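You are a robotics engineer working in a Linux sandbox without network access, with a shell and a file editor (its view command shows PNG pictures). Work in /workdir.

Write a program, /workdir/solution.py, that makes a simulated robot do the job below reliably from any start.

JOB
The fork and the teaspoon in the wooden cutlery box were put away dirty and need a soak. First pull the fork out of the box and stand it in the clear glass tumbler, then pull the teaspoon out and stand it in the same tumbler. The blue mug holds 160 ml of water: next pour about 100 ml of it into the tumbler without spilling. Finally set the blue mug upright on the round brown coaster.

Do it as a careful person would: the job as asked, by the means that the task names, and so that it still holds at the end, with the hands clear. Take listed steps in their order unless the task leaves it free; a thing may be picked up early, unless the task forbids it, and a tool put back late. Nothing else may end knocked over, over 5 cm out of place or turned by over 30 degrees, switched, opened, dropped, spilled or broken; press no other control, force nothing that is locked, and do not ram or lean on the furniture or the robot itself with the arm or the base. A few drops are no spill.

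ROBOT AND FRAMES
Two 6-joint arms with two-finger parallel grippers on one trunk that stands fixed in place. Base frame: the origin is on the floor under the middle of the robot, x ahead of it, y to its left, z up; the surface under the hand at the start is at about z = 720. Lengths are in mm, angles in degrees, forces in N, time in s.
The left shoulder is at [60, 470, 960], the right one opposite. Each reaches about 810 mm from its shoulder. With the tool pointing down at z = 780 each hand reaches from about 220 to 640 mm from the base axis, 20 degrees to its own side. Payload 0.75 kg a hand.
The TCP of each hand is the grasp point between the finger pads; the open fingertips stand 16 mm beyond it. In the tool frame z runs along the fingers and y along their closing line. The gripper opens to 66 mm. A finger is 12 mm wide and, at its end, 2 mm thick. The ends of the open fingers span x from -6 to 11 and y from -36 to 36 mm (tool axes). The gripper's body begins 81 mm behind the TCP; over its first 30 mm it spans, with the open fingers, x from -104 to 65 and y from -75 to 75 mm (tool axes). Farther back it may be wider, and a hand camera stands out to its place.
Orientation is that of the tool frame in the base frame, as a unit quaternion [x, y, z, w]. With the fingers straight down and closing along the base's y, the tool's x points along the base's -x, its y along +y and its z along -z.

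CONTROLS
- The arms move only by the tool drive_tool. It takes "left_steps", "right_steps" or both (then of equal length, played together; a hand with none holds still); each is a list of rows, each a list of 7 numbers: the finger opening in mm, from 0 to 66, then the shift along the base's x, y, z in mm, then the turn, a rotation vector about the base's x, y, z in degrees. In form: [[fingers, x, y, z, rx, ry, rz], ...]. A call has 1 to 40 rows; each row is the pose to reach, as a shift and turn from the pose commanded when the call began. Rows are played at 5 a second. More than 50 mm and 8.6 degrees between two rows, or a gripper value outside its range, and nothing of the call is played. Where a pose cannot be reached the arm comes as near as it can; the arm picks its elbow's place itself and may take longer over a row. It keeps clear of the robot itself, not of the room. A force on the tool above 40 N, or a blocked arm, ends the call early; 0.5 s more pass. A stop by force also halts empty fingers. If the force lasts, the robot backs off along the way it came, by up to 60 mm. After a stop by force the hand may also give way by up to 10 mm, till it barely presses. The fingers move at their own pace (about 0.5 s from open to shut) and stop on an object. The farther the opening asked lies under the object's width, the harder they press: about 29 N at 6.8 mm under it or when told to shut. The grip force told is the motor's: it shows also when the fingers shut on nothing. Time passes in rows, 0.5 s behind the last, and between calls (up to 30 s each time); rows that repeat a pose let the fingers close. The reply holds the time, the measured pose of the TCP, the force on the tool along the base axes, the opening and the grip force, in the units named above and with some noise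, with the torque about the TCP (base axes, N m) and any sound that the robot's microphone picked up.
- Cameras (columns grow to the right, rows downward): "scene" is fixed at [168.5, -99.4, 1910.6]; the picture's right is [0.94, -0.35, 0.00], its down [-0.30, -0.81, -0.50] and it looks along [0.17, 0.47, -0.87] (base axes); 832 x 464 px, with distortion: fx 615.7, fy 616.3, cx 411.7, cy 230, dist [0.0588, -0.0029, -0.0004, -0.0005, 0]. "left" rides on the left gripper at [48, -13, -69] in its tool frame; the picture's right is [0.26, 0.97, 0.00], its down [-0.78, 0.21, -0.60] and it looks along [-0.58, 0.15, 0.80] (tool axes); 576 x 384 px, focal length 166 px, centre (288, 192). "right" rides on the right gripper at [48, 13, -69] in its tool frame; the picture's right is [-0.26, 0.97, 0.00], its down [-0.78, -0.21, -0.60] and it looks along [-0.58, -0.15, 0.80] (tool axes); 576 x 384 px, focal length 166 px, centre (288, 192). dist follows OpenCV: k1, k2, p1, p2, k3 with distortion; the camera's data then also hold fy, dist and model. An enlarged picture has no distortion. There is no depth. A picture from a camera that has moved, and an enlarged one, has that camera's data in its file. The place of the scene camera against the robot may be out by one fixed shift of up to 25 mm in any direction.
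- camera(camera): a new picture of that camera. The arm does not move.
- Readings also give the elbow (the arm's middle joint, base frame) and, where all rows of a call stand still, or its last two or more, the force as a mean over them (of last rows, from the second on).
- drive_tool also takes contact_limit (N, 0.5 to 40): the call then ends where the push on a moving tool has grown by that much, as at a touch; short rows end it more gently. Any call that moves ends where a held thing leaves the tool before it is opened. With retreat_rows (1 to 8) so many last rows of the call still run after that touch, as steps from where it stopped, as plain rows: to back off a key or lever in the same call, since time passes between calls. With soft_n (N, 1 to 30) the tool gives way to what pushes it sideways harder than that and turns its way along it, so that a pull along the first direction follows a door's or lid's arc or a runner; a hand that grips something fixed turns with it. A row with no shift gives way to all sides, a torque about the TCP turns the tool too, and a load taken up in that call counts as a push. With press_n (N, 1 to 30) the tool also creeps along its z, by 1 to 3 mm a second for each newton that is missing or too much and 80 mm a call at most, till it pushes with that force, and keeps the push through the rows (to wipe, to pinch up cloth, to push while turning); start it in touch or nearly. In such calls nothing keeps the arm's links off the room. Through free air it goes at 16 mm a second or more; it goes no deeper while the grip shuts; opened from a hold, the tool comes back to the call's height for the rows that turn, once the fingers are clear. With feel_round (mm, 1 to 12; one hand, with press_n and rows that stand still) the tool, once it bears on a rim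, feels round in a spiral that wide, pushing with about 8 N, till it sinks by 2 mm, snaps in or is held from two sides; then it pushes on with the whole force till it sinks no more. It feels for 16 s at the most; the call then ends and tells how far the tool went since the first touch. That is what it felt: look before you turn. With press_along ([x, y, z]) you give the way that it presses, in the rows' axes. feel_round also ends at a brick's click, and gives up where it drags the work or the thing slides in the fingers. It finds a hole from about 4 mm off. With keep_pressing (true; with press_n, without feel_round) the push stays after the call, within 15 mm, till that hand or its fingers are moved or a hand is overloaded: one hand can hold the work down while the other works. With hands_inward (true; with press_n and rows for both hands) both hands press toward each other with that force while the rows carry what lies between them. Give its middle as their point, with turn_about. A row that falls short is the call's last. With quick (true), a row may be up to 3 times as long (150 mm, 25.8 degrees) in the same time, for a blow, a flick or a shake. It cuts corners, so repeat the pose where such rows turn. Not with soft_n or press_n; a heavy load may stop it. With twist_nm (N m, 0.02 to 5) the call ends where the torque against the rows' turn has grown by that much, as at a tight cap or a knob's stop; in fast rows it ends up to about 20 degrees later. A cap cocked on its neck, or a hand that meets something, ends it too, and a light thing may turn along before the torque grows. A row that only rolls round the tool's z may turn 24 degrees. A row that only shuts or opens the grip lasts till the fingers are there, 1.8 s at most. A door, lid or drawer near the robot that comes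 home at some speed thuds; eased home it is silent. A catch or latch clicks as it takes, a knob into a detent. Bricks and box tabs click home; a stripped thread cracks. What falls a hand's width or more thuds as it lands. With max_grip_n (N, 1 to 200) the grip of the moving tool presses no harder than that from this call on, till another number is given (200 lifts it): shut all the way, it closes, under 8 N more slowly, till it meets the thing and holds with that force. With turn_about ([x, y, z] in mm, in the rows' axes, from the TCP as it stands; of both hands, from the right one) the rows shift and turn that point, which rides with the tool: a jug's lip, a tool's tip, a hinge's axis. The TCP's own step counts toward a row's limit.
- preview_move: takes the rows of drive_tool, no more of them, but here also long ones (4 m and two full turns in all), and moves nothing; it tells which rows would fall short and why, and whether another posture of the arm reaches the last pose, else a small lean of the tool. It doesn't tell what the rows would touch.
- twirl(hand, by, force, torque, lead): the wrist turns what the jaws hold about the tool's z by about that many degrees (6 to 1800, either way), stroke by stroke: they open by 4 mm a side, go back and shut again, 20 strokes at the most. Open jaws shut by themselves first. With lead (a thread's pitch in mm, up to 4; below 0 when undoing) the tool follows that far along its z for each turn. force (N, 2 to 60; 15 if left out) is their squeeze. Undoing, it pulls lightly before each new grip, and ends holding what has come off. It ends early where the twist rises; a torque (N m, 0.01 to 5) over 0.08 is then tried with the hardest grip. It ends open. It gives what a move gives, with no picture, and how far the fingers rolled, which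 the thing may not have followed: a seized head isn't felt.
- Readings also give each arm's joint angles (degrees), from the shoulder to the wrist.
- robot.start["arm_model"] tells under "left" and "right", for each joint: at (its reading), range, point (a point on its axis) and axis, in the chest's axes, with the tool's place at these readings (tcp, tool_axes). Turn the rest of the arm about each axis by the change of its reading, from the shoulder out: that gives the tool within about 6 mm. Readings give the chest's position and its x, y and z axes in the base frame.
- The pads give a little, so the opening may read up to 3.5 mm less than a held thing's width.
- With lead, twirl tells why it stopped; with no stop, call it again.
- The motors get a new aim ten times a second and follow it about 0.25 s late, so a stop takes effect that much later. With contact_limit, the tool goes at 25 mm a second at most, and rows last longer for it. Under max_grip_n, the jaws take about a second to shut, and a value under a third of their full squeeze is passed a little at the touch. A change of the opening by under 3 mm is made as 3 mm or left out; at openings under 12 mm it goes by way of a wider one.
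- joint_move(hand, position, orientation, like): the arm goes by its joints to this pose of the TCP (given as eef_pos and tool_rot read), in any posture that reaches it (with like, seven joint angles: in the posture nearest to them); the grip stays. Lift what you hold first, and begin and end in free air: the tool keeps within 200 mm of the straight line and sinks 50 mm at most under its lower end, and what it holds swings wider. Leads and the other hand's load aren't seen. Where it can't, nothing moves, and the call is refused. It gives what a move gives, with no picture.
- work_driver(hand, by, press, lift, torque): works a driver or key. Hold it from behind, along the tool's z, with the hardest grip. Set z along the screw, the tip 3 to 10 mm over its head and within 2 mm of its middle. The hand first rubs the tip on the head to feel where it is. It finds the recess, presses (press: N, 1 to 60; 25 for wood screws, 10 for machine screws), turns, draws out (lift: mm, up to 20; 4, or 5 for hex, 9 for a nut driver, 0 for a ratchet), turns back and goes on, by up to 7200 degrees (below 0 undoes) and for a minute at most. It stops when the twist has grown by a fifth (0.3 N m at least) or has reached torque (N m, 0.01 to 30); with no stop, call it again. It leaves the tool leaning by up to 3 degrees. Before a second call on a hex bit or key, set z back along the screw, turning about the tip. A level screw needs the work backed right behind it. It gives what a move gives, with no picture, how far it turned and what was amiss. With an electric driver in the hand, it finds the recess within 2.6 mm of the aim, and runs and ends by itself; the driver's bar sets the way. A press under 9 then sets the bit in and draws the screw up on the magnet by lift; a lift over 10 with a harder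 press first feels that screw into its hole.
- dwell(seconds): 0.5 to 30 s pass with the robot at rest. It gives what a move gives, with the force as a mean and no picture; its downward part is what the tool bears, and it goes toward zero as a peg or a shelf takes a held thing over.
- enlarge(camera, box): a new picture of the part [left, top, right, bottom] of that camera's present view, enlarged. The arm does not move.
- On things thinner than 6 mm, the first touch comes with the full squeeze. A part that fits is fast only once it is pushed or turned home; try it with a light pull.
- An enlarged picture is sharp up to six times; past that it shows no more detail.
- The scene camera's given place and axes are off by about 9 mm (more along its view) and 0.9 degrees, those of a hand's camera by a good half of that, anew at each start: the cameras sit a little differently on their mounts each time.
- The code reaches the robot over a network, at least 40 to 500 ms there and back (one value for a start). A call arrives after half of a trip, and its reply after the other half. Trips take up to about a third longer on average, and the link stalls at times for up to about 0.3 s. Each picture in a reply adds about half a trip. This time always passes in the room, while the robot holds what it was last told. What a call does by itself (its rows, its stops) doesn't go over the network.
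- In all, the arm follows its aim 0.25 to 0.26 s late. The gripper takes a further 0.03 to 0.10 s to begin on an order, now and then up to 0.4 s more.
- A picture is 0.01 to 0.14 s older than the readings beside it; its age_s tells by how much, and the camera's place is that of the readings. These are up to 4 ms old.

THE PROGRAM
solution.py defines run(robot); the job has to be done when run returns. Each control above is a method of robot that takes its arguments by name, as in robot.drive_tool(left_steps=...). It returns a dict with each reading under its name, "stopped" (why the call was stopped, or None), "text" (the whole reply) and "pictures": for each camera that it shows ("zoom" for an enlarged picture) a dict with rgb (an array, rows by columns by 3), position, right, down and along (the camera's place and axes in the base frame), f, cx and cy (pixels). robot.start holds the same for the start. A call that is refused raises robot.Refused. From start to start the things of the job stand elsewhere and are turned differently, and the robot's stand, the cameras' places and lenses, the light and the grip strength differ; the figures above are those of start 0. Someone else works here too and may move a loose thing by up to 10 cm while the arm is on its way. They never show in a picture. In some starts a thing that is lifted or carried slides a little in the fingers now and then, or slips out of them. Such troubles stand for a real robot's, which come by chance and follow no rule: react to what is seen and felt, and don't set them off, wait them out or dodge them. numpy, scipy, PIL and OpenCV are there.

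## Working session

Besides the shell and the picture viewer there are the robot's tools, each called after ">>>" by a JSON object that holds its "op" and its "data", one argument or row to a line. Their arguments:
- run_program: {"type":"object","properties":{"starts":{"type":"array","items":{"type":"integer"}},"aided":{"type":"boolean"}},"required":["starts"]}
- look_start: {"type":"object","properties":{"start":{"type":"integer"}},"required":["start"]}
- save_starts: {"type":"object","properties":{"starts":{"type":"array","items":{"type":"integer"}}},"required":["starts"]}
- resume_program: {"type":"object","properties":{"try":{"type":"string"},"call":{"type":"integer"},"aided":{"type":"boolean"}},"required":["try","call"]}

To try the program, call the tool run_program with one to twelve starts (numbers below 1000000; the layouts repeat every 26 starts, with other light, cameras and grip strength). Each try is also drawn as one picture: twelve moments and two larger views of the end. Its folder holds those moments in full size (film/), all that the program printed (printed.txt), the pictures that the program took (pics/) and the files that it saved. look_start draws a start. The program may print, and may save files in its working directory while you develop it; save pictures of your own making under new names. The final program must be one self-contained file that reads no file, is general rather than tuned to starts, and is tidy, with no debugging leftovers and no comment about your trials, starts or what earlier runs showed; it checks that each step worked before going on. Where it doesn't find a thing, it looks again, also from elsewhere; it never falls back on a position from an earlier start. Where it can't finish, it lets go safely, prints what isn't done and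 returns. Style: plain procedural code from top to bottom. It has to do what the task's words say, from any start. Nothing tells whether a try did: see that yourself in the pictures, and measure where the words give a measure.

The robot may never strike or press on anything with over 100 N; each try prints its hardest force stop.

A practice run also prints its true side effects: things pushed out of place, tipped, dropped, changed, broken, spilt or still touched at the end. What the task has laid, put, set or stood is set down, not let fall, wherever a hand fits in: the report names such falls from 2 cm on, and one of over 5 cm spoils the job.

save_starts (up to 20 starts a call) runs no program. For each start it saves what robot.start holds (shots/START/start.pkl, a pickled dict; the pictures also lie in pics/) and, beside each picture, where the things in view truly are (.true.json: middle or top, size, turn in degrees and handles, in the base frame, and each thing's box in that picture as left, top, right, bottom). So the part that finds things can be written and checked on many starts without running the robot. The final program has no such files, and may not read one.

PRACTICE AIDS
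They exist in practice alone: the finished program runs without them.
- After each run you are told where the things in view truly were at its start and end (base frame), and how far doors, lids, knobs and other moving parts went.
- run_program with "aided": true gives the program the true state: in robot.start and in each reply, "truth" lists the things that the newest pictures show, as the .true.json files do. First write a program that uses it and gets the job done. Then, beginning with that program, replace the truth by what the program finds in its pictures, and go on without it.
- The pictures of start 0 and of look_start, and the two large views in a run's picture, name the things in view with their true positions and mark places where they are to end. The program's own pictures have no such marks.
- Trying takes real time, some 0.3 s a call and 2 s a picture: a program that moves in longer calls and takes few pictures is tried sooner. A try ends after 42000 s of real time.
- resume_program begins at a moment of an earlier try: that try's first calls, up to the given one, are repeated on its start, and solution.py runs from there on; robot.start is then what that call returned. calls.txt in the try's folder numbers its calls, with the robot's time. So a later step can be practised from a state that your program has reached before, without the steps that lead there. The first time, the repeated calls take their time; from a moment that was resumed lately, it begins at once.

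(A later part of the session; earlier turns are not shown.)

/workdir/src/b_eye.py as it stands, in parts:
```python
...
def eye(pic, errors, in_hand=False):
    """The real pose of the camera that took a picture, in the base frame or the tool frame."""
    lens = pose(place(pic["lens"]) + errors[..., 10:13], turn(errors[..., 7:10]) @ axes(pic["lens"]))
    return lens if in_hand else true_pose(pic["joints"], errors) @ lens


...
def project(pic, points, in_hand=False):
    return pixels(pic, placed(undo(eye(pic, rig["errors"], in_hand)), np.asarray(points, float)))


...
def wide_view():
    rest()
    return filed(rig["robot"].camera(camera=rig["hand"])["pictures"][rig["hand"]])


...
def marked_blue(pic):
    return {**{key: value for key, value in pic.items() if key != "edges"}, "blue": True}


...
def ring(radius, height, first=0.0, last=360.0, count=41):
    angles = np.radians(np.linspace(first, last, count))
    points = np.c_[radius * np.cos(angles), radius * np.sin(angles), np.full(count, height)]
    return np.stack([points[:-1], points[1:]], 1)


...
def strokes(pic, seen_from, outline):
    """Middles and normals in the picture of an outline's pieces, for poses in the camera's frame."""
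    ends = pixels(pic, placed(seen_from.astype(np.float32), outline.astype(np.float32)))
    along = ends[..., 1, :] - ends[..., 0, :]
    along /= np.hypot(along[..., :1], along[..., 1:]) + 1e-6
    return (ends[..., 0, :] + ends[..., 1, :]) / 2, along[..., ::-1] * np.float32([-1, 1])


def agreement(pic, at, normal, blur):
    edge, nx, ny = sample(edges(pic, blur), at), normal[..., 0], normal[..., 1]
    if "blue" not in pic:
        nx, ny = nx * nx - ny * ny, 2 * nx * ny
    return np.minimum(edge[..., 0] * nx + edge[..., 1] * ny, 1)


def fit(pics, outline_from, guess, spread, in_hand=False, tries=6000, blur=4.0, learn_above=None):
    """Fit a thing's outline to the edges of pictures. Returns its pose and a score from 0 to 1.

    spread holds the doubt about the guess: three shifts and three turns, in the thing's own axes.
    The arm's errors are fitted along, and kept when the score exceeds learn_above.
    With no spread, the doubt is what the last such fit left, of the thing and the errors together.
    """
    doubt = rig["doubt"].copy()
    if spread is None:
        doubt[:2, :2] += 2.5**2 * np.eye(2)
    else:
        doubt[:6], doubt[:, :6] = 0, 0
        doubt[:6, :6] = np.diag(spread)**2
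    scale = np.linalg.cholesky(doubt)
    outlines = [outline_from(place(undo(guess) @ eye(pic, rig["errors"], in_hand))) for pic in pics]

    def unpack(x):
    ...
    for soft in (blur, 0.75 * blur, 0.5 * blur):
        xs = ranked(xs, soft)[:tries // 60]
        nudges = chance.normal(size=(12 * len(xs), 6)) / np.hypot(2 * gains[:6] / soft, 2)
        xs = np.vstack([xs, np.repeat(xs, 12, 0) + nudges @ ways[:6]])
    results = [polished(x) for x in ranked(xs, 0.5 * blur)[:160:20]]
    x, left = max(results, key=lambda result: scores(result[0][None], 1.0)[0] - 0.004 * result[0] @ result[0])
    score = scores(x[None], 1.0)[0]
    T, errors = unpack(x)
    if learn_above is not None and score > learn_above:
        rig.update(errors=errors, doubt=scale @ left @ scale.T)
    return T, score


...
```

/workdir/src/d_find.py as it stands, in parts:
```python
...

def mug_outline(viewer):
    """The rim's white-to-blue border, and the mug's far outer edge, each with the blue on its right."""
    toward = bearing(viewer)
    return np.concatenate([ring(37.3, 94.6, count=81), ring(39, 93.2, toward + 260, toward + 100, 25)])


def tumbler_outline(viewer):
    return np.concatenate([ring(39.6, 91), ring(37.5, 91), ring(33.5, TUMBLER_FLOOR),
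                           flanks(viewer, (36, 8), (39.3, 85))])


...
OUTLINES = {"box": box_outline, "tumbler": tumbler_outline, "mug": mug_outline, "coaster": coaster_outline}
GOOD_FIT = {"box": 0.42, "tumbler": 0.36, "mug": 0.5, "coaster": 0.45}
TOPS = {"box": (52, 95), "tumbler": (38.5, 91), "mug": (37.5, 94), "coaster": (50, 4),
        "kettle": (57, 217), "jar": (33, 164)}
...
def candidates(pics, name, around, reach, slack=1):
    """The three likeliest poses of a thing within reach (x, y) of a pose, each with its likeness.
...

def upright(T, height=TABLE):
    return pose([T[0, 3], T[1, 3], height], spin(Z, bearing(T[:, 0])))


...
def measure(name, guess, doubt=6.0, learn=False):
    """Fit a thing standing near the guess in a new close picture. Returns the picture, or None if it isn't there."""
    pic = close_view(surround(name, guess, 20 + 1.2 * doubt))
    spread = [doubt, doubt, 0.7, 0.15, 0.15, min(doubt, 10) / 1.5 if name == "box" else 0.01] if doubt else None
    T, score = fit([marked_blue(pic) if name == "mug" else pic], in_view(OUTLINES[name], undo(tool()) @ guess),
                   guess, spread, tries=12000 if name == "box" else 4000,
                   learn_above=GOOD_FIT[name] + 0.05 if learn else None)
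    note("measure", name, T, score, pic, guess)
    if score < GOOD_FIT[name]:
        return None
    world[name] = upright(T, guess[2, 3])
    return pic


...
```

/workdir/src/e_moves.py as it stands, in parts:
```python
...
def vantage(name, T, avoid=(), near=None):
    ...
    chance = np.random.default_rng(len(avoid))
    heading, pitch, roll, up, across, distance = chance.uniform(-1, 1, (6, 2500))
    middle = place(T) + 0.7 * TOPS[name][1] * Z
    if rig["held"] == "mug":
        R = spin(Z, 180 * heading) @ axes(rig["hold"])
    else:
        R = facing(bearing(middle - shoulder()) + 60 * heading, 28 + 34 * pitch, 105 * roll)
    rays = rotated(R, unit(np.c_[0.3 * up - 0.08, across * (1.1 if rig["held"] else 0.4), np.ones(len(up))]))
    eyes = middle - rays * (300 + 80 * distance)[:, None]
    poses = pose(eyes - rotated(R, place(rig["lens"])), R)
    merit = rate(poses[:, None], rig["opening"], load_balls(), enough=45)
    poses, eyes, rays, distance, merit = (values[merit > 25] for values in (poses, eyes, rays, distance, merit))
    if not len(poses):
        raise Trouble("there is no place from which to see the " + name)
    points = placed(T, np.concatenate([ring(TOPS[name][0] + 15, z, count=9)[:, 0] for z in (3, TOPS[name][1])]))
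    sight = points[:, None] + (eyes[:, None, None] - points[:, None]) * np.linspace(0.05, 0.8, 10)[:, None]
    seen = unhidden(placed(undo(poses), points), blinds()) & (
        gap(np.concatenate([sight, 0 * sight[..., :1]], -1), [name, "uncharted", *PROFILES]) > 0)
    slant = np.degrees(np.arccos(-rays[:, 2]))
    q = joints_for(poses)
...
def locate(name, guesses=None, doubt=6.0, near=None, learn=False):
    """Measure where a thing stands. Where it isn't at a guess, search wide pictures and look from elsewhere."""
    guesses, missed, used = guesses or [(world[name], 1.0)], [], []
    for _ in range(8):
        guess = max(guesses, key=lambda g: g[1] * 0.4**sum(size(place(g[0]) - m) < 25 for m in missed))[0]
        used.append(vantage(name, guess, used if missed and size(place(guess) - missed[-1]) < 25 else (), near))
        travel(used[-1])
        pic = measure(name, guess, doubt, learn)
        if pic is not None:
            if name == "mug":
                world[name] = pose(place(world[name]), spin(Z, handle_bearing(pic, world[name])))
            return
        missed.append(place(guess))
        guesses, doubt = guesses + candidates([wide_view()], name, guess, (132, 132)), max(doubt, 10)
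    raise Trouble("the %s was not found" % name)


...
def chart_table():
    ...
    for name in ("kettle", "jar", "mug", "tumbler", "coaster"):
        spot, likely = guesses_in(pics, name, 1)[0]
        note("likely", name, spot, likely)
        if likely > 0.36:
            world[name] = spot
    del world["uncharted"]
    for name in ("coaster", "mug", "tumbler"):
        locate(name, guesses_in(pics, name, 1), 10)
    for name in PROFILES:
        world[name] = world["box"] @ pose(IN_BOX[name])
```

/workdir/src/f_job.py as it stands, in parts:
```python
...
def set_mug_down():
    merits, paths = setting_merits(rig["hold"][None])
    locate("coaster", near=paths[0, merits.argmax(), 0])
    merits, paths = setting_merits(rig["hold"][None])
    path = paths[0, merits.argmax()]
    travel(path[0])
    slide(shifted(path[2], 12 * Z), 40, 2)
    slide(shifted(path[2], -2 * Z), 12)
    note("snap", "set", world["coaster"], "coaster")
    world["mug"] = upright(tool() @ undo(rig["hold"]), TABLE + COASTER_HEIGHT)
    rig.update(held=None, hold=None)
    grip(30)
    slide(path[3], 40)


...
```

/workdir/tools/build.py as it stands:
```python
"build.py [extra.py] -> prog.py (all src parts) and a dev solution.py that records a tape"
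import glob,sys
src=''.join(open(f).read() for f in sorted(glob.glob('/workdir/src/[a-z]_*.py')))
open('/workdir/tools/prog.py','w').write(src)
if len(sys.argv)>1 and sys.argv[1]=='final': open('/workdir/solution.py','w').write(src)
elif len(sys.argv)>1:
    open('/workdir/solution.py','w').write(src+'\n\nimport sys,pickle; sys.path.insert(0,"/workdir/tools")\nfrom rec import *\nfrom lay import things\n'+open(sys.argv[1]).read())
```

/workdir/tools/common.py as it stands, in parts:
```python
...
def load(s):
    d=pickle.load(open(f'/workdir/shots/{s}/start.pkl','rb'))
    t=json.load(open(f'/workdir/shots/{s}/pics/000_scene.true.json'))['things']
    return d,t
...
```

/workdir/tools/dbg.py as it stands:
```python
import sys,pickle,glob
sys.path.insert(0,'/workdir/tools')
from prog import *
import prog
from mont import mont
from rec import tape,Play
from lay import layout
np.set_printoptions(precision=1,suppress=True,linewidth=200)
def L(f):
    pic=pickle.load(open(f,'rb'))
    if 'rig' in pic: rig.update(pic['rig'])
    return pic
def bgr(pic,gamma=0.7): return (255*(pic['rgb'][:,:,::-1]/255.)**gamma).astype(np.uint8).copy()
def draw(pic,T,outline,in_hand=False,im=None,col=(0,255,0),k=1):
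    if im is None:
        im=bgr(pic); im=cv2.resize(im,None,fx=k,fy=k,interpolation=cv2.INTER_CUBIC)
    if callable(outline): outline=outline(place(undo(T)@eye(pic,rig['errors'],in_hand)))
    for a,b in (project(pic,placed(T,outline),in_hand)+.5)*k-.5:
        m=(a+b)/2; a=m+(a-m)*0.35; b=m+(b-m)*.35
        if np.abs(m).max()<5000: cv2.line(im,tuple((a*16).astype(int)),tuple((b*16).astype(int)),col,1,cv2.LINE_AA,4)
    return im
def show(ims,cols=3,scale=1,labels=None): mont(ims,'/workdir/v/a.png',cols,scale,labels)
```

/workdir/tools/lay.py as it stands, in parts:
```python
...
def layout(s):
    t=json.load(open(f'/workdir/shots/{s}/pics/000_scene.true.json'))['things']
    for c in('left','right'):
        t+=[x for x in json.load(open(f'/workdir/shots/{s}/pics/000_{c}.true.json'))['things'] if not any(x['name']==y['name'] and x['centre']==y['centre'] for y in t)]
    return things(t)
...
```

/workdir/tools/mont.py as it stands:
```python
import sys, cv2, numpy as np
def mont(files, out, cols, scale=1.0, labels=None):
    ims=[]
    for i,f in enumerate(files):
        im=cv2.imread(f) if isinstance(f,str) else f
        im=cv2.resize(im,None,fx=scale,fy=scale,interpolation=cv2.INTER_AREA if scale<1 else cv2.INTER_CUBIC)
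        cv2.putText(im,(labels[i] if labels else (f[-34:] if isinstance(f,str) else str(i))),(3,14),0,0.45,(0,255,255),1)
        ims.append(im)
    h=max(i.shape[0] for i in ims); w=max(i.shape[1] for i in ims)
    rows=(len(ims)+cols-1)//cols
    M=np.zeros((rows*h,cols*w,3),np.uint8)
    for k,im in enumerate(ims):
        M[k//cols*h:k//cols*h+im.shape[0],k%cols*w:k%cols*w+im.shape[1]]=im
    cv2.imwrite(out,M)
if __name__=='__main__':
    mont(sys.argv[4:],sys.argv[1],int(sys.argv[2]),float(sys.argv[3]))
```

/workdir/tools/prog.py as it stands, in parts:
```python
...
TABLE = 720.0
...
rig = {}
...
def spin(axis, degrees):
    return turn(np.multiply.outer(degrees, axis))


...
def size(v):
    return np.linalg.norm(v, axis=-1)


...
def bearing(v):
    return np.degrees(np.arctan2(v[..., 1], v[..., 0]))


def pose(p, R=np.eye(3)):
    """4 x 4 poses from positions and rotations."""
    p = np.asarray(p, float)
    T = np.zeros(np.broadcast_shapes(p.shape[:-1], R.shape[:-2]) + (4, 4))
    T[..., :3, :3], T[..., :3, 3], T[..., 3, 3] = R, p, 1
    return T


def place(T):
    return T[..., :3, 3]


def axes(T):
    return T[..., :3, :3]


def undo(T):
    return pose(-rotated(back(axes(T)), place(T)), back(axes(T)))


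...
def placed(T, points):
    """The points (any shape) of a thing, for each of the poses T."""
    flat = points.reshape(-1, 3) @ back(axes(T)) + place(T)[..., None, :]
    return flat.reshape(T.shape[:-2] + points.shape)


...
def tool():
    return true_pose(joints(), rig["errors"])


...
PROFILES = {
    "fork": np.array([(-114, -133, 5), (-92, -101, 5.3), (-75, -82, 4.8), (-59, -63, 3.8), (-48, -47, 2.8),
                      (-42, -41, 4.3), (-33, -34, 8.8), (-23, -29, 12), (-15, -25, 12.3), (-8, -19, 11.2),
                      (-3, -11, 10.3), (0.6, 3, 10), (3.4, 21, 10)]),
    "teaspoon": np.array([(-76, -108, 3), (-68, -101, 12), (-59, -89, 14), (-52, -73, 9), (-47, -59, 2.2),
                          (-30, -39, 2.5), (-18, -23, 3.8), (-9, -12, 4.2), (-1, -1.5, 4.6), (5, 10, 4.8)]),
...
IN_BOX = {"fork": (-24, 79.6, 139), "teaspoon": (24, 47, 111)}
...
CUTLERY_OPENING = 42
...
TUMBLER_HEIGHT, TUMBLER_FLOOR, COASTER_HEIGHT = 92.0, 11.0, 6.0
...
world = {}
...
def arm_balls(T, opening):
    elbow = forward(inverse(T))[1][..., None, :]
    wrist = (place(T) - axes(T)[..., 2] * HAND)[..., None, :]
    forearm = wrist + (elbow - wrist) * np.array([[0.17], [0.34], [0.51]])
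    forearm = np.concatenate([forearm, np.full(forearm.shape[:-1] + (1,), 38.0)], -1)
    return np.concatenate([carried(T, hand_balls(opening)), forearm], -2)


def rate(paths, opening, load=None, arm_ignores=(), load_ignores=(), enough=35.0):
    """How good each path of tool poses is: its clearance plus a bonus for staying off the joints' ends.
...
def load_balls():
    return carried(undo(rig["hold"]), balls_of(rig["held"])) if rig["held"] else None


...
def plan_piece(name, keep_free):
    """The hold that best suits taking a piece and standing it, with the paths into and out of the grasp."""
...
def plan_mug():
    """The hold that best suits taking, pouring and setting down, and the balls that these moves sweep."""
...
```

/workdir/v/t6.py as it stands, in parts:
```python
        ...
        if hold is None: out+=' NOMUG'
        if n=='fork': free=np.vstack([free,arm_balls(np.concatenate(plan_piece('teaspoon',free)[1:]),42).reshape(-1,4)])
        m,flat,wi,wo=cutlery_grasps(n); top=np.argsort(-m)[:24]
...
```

View /workdir/v/a.png

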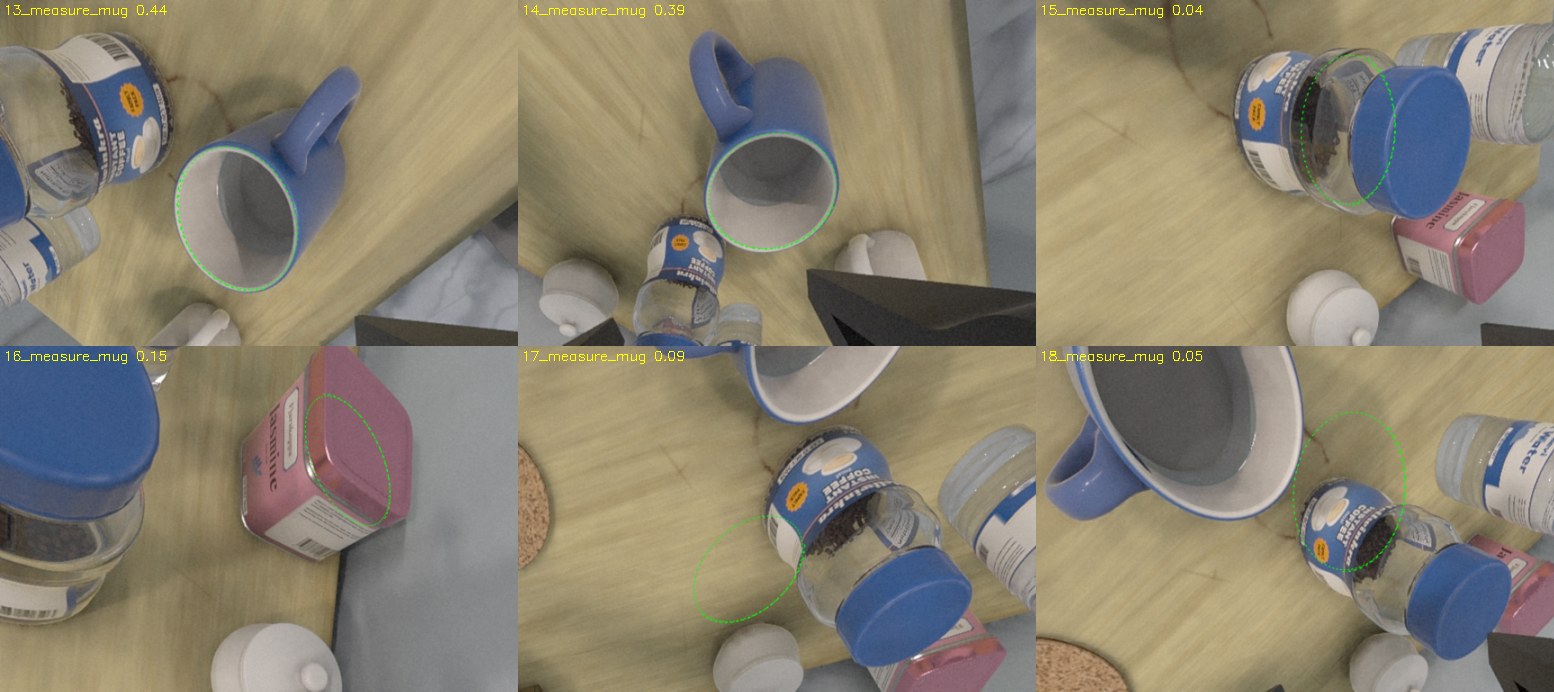

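```bash
cd /workdir && cat > v/t12.py <<'E'
import sys; sys.path.insert(0,'tools')
from dbg import *
fs=sorted(glob.glob('runs/015_start?/2[123]_mug.pkl'))+sorted(glob.glob('runs/018_start3/1[34]_measure_mug.pkl'))
ims=[]
for f in fs:
    p=L(f); rig.update(opening=66,held=None); g=p['guess'] if 'guess' in p else pose([*p['at'][:2],720])
    b=marked_blue(p); T,sc=fit([b],mug_outline,g,[8,8,1,.15,.15,.01]); v=place(undo(T)@eye(p,rig['errors'])); o=mug_outline(v)
    a=agreement(b,*strokes(b,undo(eye(p,rig['errors']))@T,o),1.0)
    print(f[5:],place(T),'%.2f'%sc,'slant %d'%np.degrees(np.arctan2(size(v[:2]),v[2]-95)),(a[:len(a)//4*4].reshape(-1,4).mean(1)*10).round().astype(int))
    c=project(p,place(T)+95*Z).astype(int); k=3; im=draw(p,T,mug_outline,k=k); r=int(size(project(p,placed(T,o[:,0]))-c).max()*1.15)
    im=cv2.getRectSubPix(im,(2*r*k,2*r*k),tuple((c*k).astype(float))); ims.append(cv2.resize(im,(380,380),interpolation=cv2.INTER_AREA))
show(ims,4,1)
E
python3 - <<'E'
p='/workdir/src/d_find.py'; s=open(p).read()
a=s.index('def mug_outline'); b=s.index('def tumbler_outline')
s=s[:a]+'''def mug_outline(viewer):
    """The rim's near white-to-blue border, and its far outer edge, each with the bluer side on its right."""
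    toward = bearing(viewer)
    return np.concatenate([ring(37.3, 94.6, toward - 115, toward + 115, 45),
                           ring(38.8, 93.4, toward + 270, toward + 90, 37)])


'''+s[b:]
open(p,'w').write(s)
E
python3 tools/build.py; python3 v/t12.py
```

```text
Traceback (most recent call last):
  File "/workdir/v/t12.py", line 7, in <module>
    b=marked_blue(p); T,sc=fit([b],mug_outline,g,[8,8,1,.15,.15,.01]); v=place(undo(T)@eye(p,rig['errors'])); o=mug_outline(v)
                           ~~~^^^^^^^^^^^^^^^^^^^^^^^^^^^^^^^^^^^^^^^
  File "/workdir/tools/prog.py", line 398, in fit
    slope = np.vstack([view[3] for view in slopes(np.zeros(len(scale)))])
                                           ~~~~~~^^^^^^^^^^^^^^^^^^^^^^
  File "/workdir/tools/prog.py", line 372, in slopes
    views = drawn(np.vstack([x, x + 0.02 * np.eye(len(x))]))
  File "/workdir/tools/prog.py", line 368, in drawn
    T, errors = unpack(x)
                ~~~~~~^^^
  File "/workdir/tools/prog.py", line 365, in unpack
    return guess @ pose(change[..., :3], turn(change[..., 3:6])), rig["errors"] + change[..., 6:]
                                                                  ~~~~~~~~~~~~~~^~~~~~~~~~~~~~~~~
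ValueError: operands could not be broadcast together with shapes (13,) (14,7) 
```

View /workdir/v/a.png

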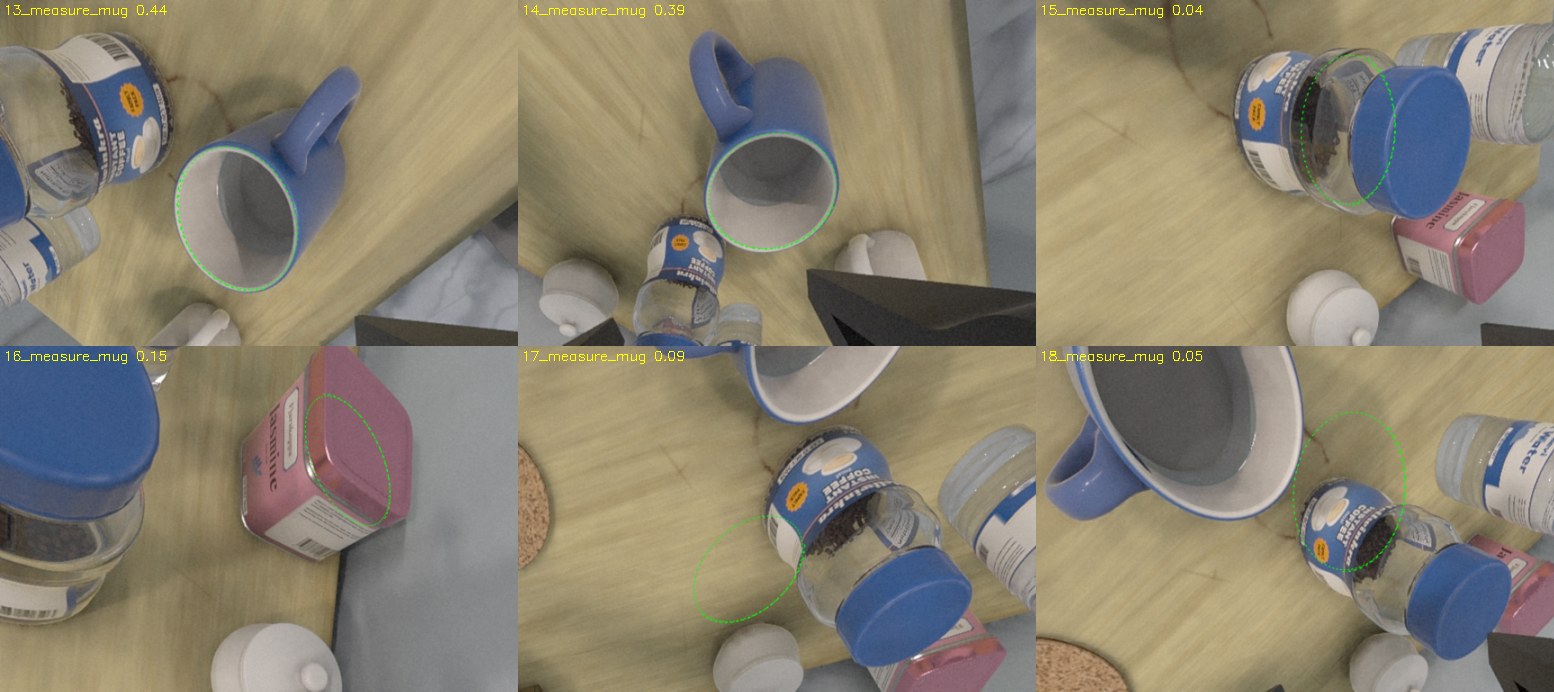

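```bash
cd /workdir && python3 - <<'E'
p='tools/dbg.py'; s=open(p).read()
s=s.replace("    return pic\ndef bgr","    if 'world' in pic: world.clear(); world.update(pic['world'])\n    if len(rig.get('doubt',[]))==13: d=np.eye(19); d[6:,6:]=rig['doubt']; rig['doubt']=d\n    return pic\ndef bgr")
open(p,'w').write(s)
E
python3 v/t12.py
```

```text
015_start0/21_mug.pkl [259.  607.1 722.1] 0.56 slant 21 [ 4 -4 -1 -3  0  0 -1  0 -5  3  0  1 -2  0  0  0  0  0  0 -4]
015_start0/22_mug.pkl [260.6 608.5 721.4] 0.51 slant 33 [ 5  0 -7 -1 -1  0  0  0 -7  3  1 -1 -3  0  0  0  0  0  0 -4]
015_start0/23_mug.pkl [263.4 610.4 722.3] 0.61 slant 11 [  9   4  -4  -9  -9 -10  -9  -8   0   8   3   3  -5  -6   0   0  -1  -2  -7  -4]
015_start5/21_mug.pkl [262.2 144.4 721. ] 0.28 slant 33 [ 4  0  0  0  0  0  0 -3  0  3  3 -6  1  8  8  8  7  7  9  4]
015_start5/22_mug.pkl [261.  139.7 724.8] 0.57 slant 34 [ 3  0  0 -1  0  0  0  1  7  6 -3 -9 -3  0  3  7  8  8  9  9]
015_start5/23_mug.pkl [260.7 139.7 724.8] 0.54 slant 34 [ 4  1  0 -1  0  0  0  1  6  6 -3 -8 -3  1  3  6  7  8  9  9]
018_start3/13_measure_mug.pkl [334.9 111.2 724.5] 0.70 slant 35 [ 7 10  8  8  8 10  9  7  4  2  2  3  0 -2 -1  0 -1 -4 -7 -8]
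018_start3/14_measure_mug.pkl [335.  111.9 723.2] 0.46 slant 35 [ 5  7  9  9  7  6  3  2  2  2  1  7  2  0 -1 -1 -2 -2 -1 -7]
```

```bash
cd /workdir && python3 - <<'E'
p='src/b_eye.py'; s=open(p).read()
s=s.replace('''    The arm's errors are fitted along, and kept when the score exceeds learn_above.
''','''    With learn_above, the arm's errors are fitted along, and kept when the score exceeds it.
''').replace('''    doubt = rig["doubt"].copy()
''','''    doubt = rig["doubt"] * (1 if learn_above else 1e-8)
''').replace("if learn_above is not None and score","if learn_above and score")
open(p,'w').write(s)
p='src/d_find.py'; s=open(p).read()
s=s.replace('''    spread = [doubt, doubt, 0.7, 0.15, 0.15, min(doubt, 10) / 1.5 if name == "box" else 0.01] if doubt else None
''','''    height, tilt = (0.3, 0.1) if learn else (2.0, 0.6)
    spread = [doubt, doubt, height, tilt, tilt, min(doubt, 10) / 1.5 if name == "box" else 0.01] if doubt else None
''').replace('''upright(T, guess[2, 3])''','''upright(T, TOPS[name][1])''')
s=s.replace('''def upright(T, height=TABLE):
    return pose([T[0, 3], T[1, 3], height], spin(Z, bearing(T[:, 0])))''','''def upright(T, height):
    """The pose stood upright about its point at this height."""
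    return pose(placed(T, height * Z) - height * Z, spin(Z, bearing(T[:, 0])))''')
open(p,'w').write(s)
p='src/f_job.py'; s=open(p).read()
s=s.replace('upright(tool() @ undo(rig["hold"]), TABLE + COASTER_HEIGHT)','upright(tool() @ undo(rig["hold"]), 0)')
open(p,'w').write(s)
E
sed -i 's/\[8,8,1,.15,.15,.01\]/[8,8,2,.6,.6,.01]/' v/t12.py; python3 tools/build.py; python3 v/t12.py
```

```text
015_start0/21_mug.pkl [265.7 610.6 727.4] 0.67 slant 21 [ 5  8  9  9  9  6  9  9  9  7  6  8  9  5 -7  5  5  6  8  8]
015_start0/22_mug.pkl [265.7 611.2 725. ] 0.61 slant 34 [-1  5  9  8  9  8  9  8  9  6  1  9  9  2 -4  7  6  8  9  8]
015_start0/23_mug.pkl [266.3 611.8 724.9] 0.66 slant 12 [ 4  6  9  9  6  6  8  9  8  5  4  8  8  9 -5  5  8  6  8  8]
015_start5/21_mug.pkl [259.6 138.4 729.8] 0.79 slant 31 [ 6  8 10  9  9  8  9  8  8  8  4  4  8  8  8  9  8  8  8  8]
015_start5/22_mug.pkl [259.7 138.7 727.4] 0.77 slant 33 [ 6  8  8  9  8 10 10  9  8  8  1  6  6  6  6  8  8  8  9  9]
015_start5/23_mug.pkl [259.5 138.7 727.5] 0.75 slant 33 [ 6  9  9 10  8 10  9  8  9  6  1  5  6  6  6  7  8  8  9  9]
018_start3/13_measure_mug.pkl [335.7 111.3 727.8] 0.81 slant 34 [ 2  9  8  7  7  9 10  9  9 10  6  8  7  8  8  9  9  7  7  8]
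018_start3/14_measure_mug.pkl [336.  111.3 727.4] 0.69 slant 34 [ 0  6  9  9  9  8  9  8  9  6  7  9  8  8  8  8  7  6 -6  6]
```

View /workdir/v/a.png

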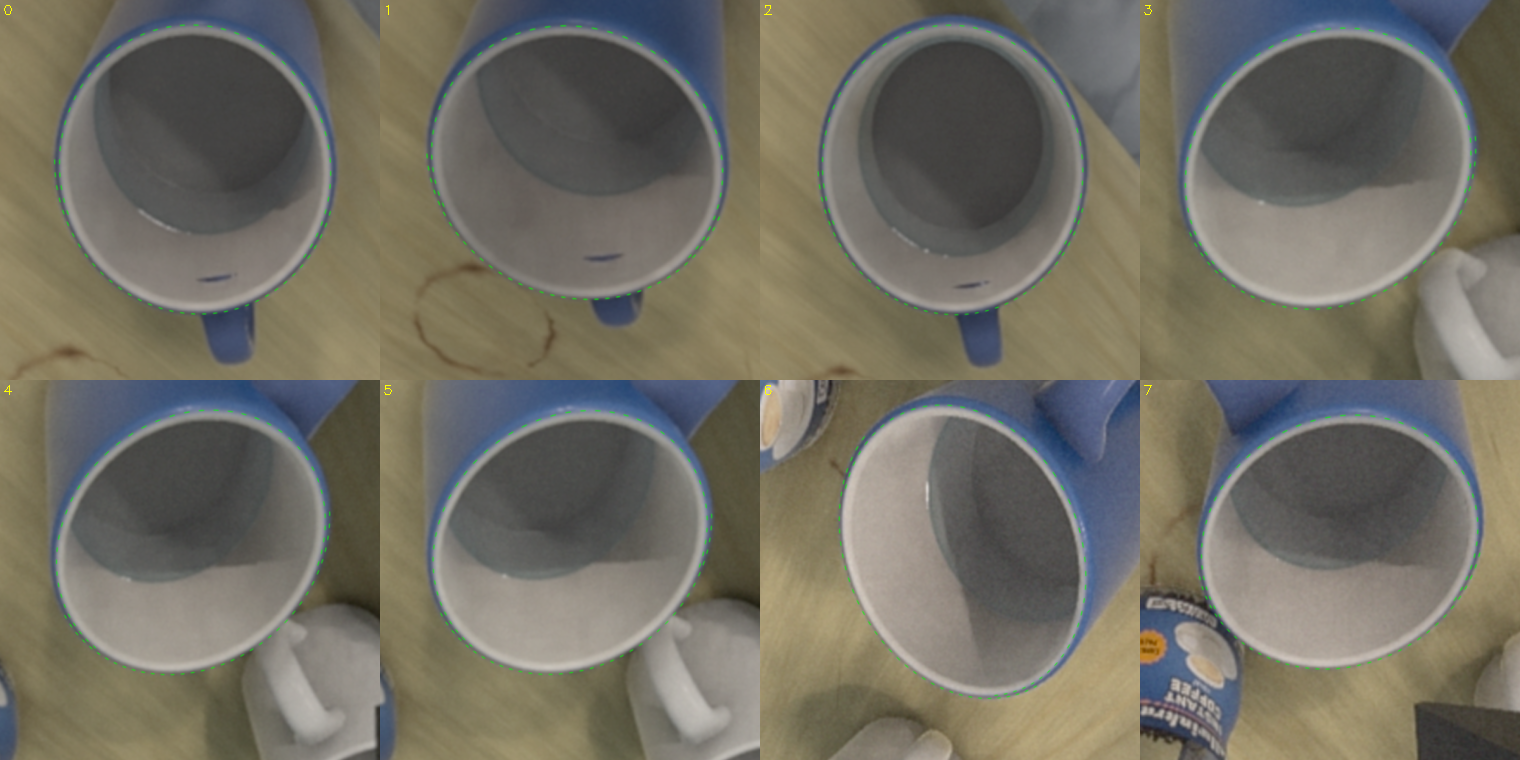

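```bash
cd /workdir && python3 - <<'E'
import json
for s in (0,3,5,7,20):
    t=json.load(open(f'shots/{s}/pics/000_scene.true.json'))['things']
    print([(x['name'],x.get('size')) for x in t if x['name'] in('mug','tumbler','coaster','cutlery box','fork','teaspoon')])
p='/workdir/src/d_find.py'; s=open(p).read()
s=s.replace("ring(37.3, 94.6, toward - 115, toward + 115, 45)","ring(38.3, 94.6, toward - 105, toward + 105, 43)").replace("ring(38.8, 93.4, toward + 270","ring(39.8, 93.4, toward + 270")
open(p,'w').write(s)
E
python3 tools/build.py; cat > v/t13.py <<'E'
import sys; sys.path.insert(0,'tools')
from dbg import *
for n in ('mug','tumbler','coaster','box'):
  for f in sorted(glob.glob(f'runs/015_start?/*[0-9]_{n}.pkl'))+sorted(glob.glob(f'runs/01[78]_start3/*_measure_{n}.pkl'))[:3]:
    p=L(f); g=p['T'] if 'T' in p else pose([*p['at'][:2],720]) if 'at' in p else None
    if g is None: continue
    g=pose([*place(g)[:2],720],axes(g))
    T,sc=fit([marked_blue(p) if n=='mug' else p],OUTLINES[n],g,[8,8,5,.6,.6,2 if n=='box' else .01]); v=place(undo(T)@eye(p,rig['errors']))
    print(f[5:],place(T),'%.2f'%sc,'dist %d'%size(v-TOPS[n][1]*Z))
E
python3 v/t13.py
```

```text
[('fork', [195.0, 25.0, 22.0]), ('tumbler', [80.0, 78.0, 92.0]), ('teaspoon', [140.0, 29.0, 14.0]), ('mug', [116.0, 78.0, 95.0]), ('coaster', [100.0, 100.0, 6.0])]
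[('fork', [195.0, 25.0, 22.0]), ('tumbler', [80.0, 78.0, 92.0]), ('teaspoon', [140.0, 29.0, 14.0]), ('mug', [116.0, 78.0, 95.0]), ('coaster', [100.0, 100.0, 6.0]), ('mug', [116.0, 78.0, 95.0])]
[('fork', [195.0, 25.0, 22.0]), ('tumbler', [80.0, 78.0, 92.0]), ('teaspoon', [140.0, 29.0, 14.0]), ('mug', [116.0, 78.0, 95.0]), ('coaster', [100.0, 100.0, 6.0]), ('mug', [116.0, 78.0, 95.0]), ('cutlery box', [84.0, 100.0, 95.0])]
[('fork', [195.0, 25.0, 22.0]), ('tumbler', [80.0, 78.0, 92.0]), ('teaspoon', [140.0, 29.0, 14.0]), ('mug', [116.0, 78.0, 95.0]), ('coaster', [100.0, 100.0, 6.0]), ('mug', [116.0, 78.0, 95.0])]
[('fork', [195.0, 25.0, 22.0]), ('tumbler', [80.0, 78.0, 92.0]), ('teaspoon', [140.0, 29.0, 14.0]), ('mug', [116.0, 78.0, 95.0]), ('coaster', [100.0, 100.0, 6.0]), ('mug', [116.0, 78.0, 95.0])]
015_start0/21_mug.pkl [267.1 611.7 722. ] 0.70 dist 298
015_start0/22_mug.pkl [267.6 612.7 721.3] 0.64 dist 210
015_start0/23_mug.pkl [267.  612.4 720.4] 0.69 dist 203
015_start5/21_mug.pkl [260.2 140.4 725.4] 0.84 dist 292
015_start5/22_mug.pkl [260.  140.7 723.9] 0.81 dist 202
015_start5/23_mug.pkl [259.9 140.8 724. ] 0.78 dist 201
017_start3/13_measure_mug.pkl [339.2 112.1 722.3] 0.67 dist 197
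018_start3/13_measure_mug.pkl [336.3 113.6 723.8] 0.83 dist 231
018_start3/14_measure_mug.pkl [337.2 113.  724. ] 0.71 dist 210
015_start0/17_tumbler.pkl [313.  392.  721.1] 0.69 dist 291
015_start0/18_tumbler.pkl [313.8 392.8 721. ] 0.66 dist 204
015_start0/19_tumbler.pkl [314.4 391.8 718.5] 0.75 dist 198
015_start5/17_tumbler.pkl [292.6 -96.6 721.9] 0.66 dist 284
015_start5/18_tumbler.pkl [293.3 -97.1 721.8] 0.62 dist 199
015_start5/19_tumbler.pkl [292.8 -96.5 718.4] 0.77 dist 197
017_start3/14_measure_tumbler.pkl [ 264.2 -122.1  721.6] 0.65 dist 226
015_start0/13_coaster.pkl [451.5 515.3 722.4] 0.68 dist 388
015_start0/14_coaster.pkl [451.1 516.1 723.5] 0.67 dist 300
015_start0/15_coaster.pkl [452.3 515.6 720.4] 0.71 dist 299
015_start5/13_coaster.pkl [402.7 -24.9 722.5] 0.75 dist 383
015_start5/14_coaster.pkl [401.8 -25.9 724.6] 0.75 dist 294
015_start5/15_coaster.pkl [401.9 -25.4 719.9] 0.72 dist 301
017_start3/12_measure_coaster.pkl [403.5 -90.4 721.7] 0.72 dist 230
018_start3/12_measure_coaster.pkl [402.1 -90.4 720.6] 0.75 dist 265
017_start3/08_measure_box.pkl [ 644.2 -149.9  720. ] 0.62 dist 333
017_start3/09_measure_box.pkl [ 642.  -151.7  718.7] 0.55 dist 300
017_start3/10_measure_box.pkl [ 640.2 -152.3  719.5] 0.63 dist 362
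```

```bash
cd /workdir && python3 - <<'E'
p='src/d_find.py'; s=open(p).read()
s=s.replace('"mug": 0.5, "coaster": 0.45','"mug": 0.4, "coaster": 0.42')
open(p,'w').write(s)
p='src/e_moves.py'; s=open(p).read()
s=s.replace('''    for name in PROFILES:
        world[name] = world["box"] @ pose(IN_BOX[name])
''','')
s=s.replace('''    merit = rate(poses[:, None], rig["opening"], load_balls(), enough=45)
''','''    merit = rate(poses[:, None], rig["opening"], load_balls(), enough=45) * (poses[:, 2, 3] > TABLE + 235)
''').replace("(300 + 80 * distance)","(310 + 80 * distance)")
s=s.replace('''        guesses, doubt = guesses + candidates([wide_view()], name, guess, (132, 132)), max(doubt, 10)
''','''        guesses += [found for found in candidates([wide_view()], name, guess, (132, 132)) if found[1] > 0.25]
        doubt = max(doubt, 10)
''')
open(p,'w').write(s)
p='src/f_job.py'; s=open(p).read()
s=s.replace('''    for name in PROFILES:
        keep_free = plan_mug()[1]
        if name == "fork":
            sweep = np.concatenate(plan_piece("teaspoon", keep_free)[1:])
            keep_free = np.vstack([keep_free, arm_balls(sweep, CUTLERY_OPENING).reshape(-1, 4)])
''','''    world["teaspoon"] = world["box"] @ pose(IN_BOX["teaspoon"])
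    for name in PROFILES:
        keep_free = plan_mug()[1]
        if name == "fork":
            sweep = np.concatenate(plan_piece("teaspoon", keep_free)[1:])
            keep_free = np.vstack([keep_free, arm_balls(sweep, CUTLERY_OPENING).reshape(-1, 4)])
            world["fork"] = world["box"] @ pose(IN_BOX["fork"])
''')
open(p,'w').write(s)
p='v/t6.py'; s=open(p).read()
s=s.replace("if n=='fork': free=np.vstack([free,arm_balls(np.concatenate(plan_piece('teaspoon',free)[1:]),42).reshape(-1,4)])","if n=='fork': F=world.pop('fork'); free=np.vstack([free,arm_balls(np.concatenate(plan_piece('teaspoon',free)[1:]),42).reshape(-1,4)]); world['fork']=F")
open(p,'w').write(s)
E
python3 tools/build.py v/dev.py; python3 v/t6.py | grep -E "^ [13568]|^2[45]|NOMUG|-1000"
```

```text
 1 | fork g 12 s 70 hd   2 pit 73 roll2 lean  45/2 | teas g  6 s  9 hd  11 pit 54 roll3 lean 255/2 | mug g 37 sl 24 pour 18 hd 150 set 50 [ 83.  29. 129. -89.  86.  70.] 1.8s
 3 | fork g 18 s 53 hd  -3 pit 57 roll2 lean 195/0 | teas g 12 s 19 hd  11 pit 54 roll3 lean  45/2 | mug g 42 sl 24 pour 14 hd 150 set 49 [ 75.  51.  77. -60. 117.  46.] 2.5s
 5 | fork g 23 s 58 hd   3 pit 66 roll1 lean  75/0 | teas g 12 s 23 hd   8 pit 59 roll2 lean 120/2 | mug g 39 sl 24 pour 42 hd 150 set 50 [ 79.  35. 113. -92.  84.  60.] 2.0s
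 6 | fork g 27 s 45 hd  -9 pit 44 roll0 lean 180/0 | teas g 26 s 13 hd -13 pit 52 roll1 lean  30/2 NOMUG
 8 | fork g 24 s 57 hd  -8 pit 66 roll1 lean 225/0 | teas g 18 s 37 hd   6 pit 54 roll3 lean  60/2 | mug g 50 sl  0 pour 23 hd 130 set 39 [ 57.  54.  71. -77. 101.  37.] 1.4s
24 | fork g 25 s 49 hd  -3 pit 66 roll1 lean 225/0 | teas g 20 s 21 hd   2 pit 59 roll2 lean 255/0 | mug g 36 sl 34 pour 10 hd 340 set 50 [ 28.  39. 105.  82.  92. 124.] 1.1s
25 | fork g 26 s 47 hd  -9 pit 43 roll1 lean 210/2 | teas g 23 s 19 hd  -9 pit 58 roll1 lean  60/2 | mug g 50 sl  0 pour 24 hd 120 set 34 [ 58.  59.  61. -72. 112.  34.] 1.6s
```

>>> {"op": "run_program", "data": {
  "starts": [3]
}}

```text
start 3: the program crashed; ended at 223 s after 155 calls; force stops 1, the hardest at 40 N; side effects: mug is still touched; picture: runs/019_start3/film.png
truly, at the start (base frame, mm): fork middle [623.0, -145.0, 804.0], turned 89.0 degrees; tumbler middle [276.0, -129.0, 766.0], turned 14.0 degrees; teaspoon middle [670.0, -159.0, 784.0], turned -92.0 degrees; mug middle [352.0, 88.0, 767.0], turned -93.0 degrees; coaster middle [416.0, -98.0, 723.0], turned -16.0 degrees; kettle lid middle [390.0, -317.0, 935.0], turned to -0.0 degrees (shut 0.0, open 82.0); lid middle [481.0, 153.0, 873.0], turned -81.0 degrees; kettle middle [366.0, -329.0, 835.0], turned -151.0 degrees; coffee jar middle [481.0, 153.0, 801.0], turned -81.0 degrees; lid middle [513.0, 293.0, 930.0], turned -91.0 degrees; kettle switch middle [300.0, -366.0, 757.0], turned to -0.0 degrees (shut 0.0, open 14.0); kettle base middle [392.0, -314.0, 730.0], turned -91.0 degrees; mug middle [333.0, 268.0, 767.0], turned -91.0 degrees; water bottle middle [513.0, 293.0, 826.0], turned -91.0 degrees; sugar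 bowl lid middle [626.0, 111.0, 796.0], turned -71.0 degrees; sugar bowl middle [626.0, 111.0, 752.0], turned -71.0 degrees
truly, at the end (base frame, mm): fork middle [262.0, -155.0, 809.0], turned -129.0 degrees; tumbler middle [276.0, -129.0, 766.0], turned 14.0 degrees; teaspoon middle [282.0, -115.0, 788.0], turned -141.0 degrees; mug middle [342.0, 80.0, 771.0], turned -95.0 degrees; coaster middle [416.0, -98.0, 723.0], turned -16.0 degrees; coffee jar middle [481.0, 153.0, 801.0], turned -81.0 degrees; lid middle [481.0, 153.0, 873.0], turned -81.0 degrees; mug middle [333.0, 268.0, 767.0], turned -91.0 degrees; water bottle middle [513.0, 293.0, 826.0], turned -91.0 degrees; sugar bowl lid middle [626.0, 111.0, 796.0], turned -71.0 degrees; lid middle [513.0, 293.0, 930.0], turned -91.0 degrees; sugar bowl middle [626.0, 111.0, 752.0], turned -71.0 degrees; lid middle [638.0, 271.0, 827.0], turned -86.0 degrees; tea tin middle [638.0, 271.0, 776.0], turned -86.0 degrees; kettle base middle [392.0, -314.0, 730.0], turned -91.0 degrees; kettle middle [366.0, -329.0, 835.0], turned -151.0 degrees
truly, parts that move: kettle lid turns from 0 (shut) to 82 (open) degrees: -0 at the start, -0 to -0 on the way, -0 at the end; kettle switch turns from 0 (shut) to 14 (open) degrees: -0 at the start, -0 to -0 on the way, -0 at the end
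   [155 t=223] ['stops so far: 1, the hardest at 40 N', 'stopped in row 3 (right hand): the force on the tool passed its limit at 40 N (the readings are from after the stop); the commanded pose is now the measured one']
Traceback (most recent call last):
  File "solution.py", line 1177, in run
    try: _run(Rec(robot))
         ~~~~^^^^^^^^^^^^
  File "solution.py", line 1139, in run
    pour()
    ~~~~^^
  File "solution.py", line 1088, in pour
    locate("tumbler", near=paths[0, merits.argmax(), 0])
    ~~~~~~^^^^^^^^^^^^^^^^^^^^^^^^^^^^^^^^^^^^^^^^^^^^^^
  File "solution.py", line 915, in locate
    travel(used[-1])
    ~~~~~~^^^^^^^^^^
  File "solution.py", line 865, in travel
    play(joints_for(ways[merits.argmax(), 1:]), *pace())
    ~~~~^^^^^^^^^^^^^^^^^^^^^^^^^^^^^^^^^^^^^^^^^^^^^^^^
  File "solution.py", line 833, in play
    raise Trouble("a move ended early: " + stopped)
<run_path>.Trouble: a move ended early: stopped in row 3 (right hand): the force on the tool passed its limit at 40 N (the readings are from after the stop); the commanded pose is now the measured one
```

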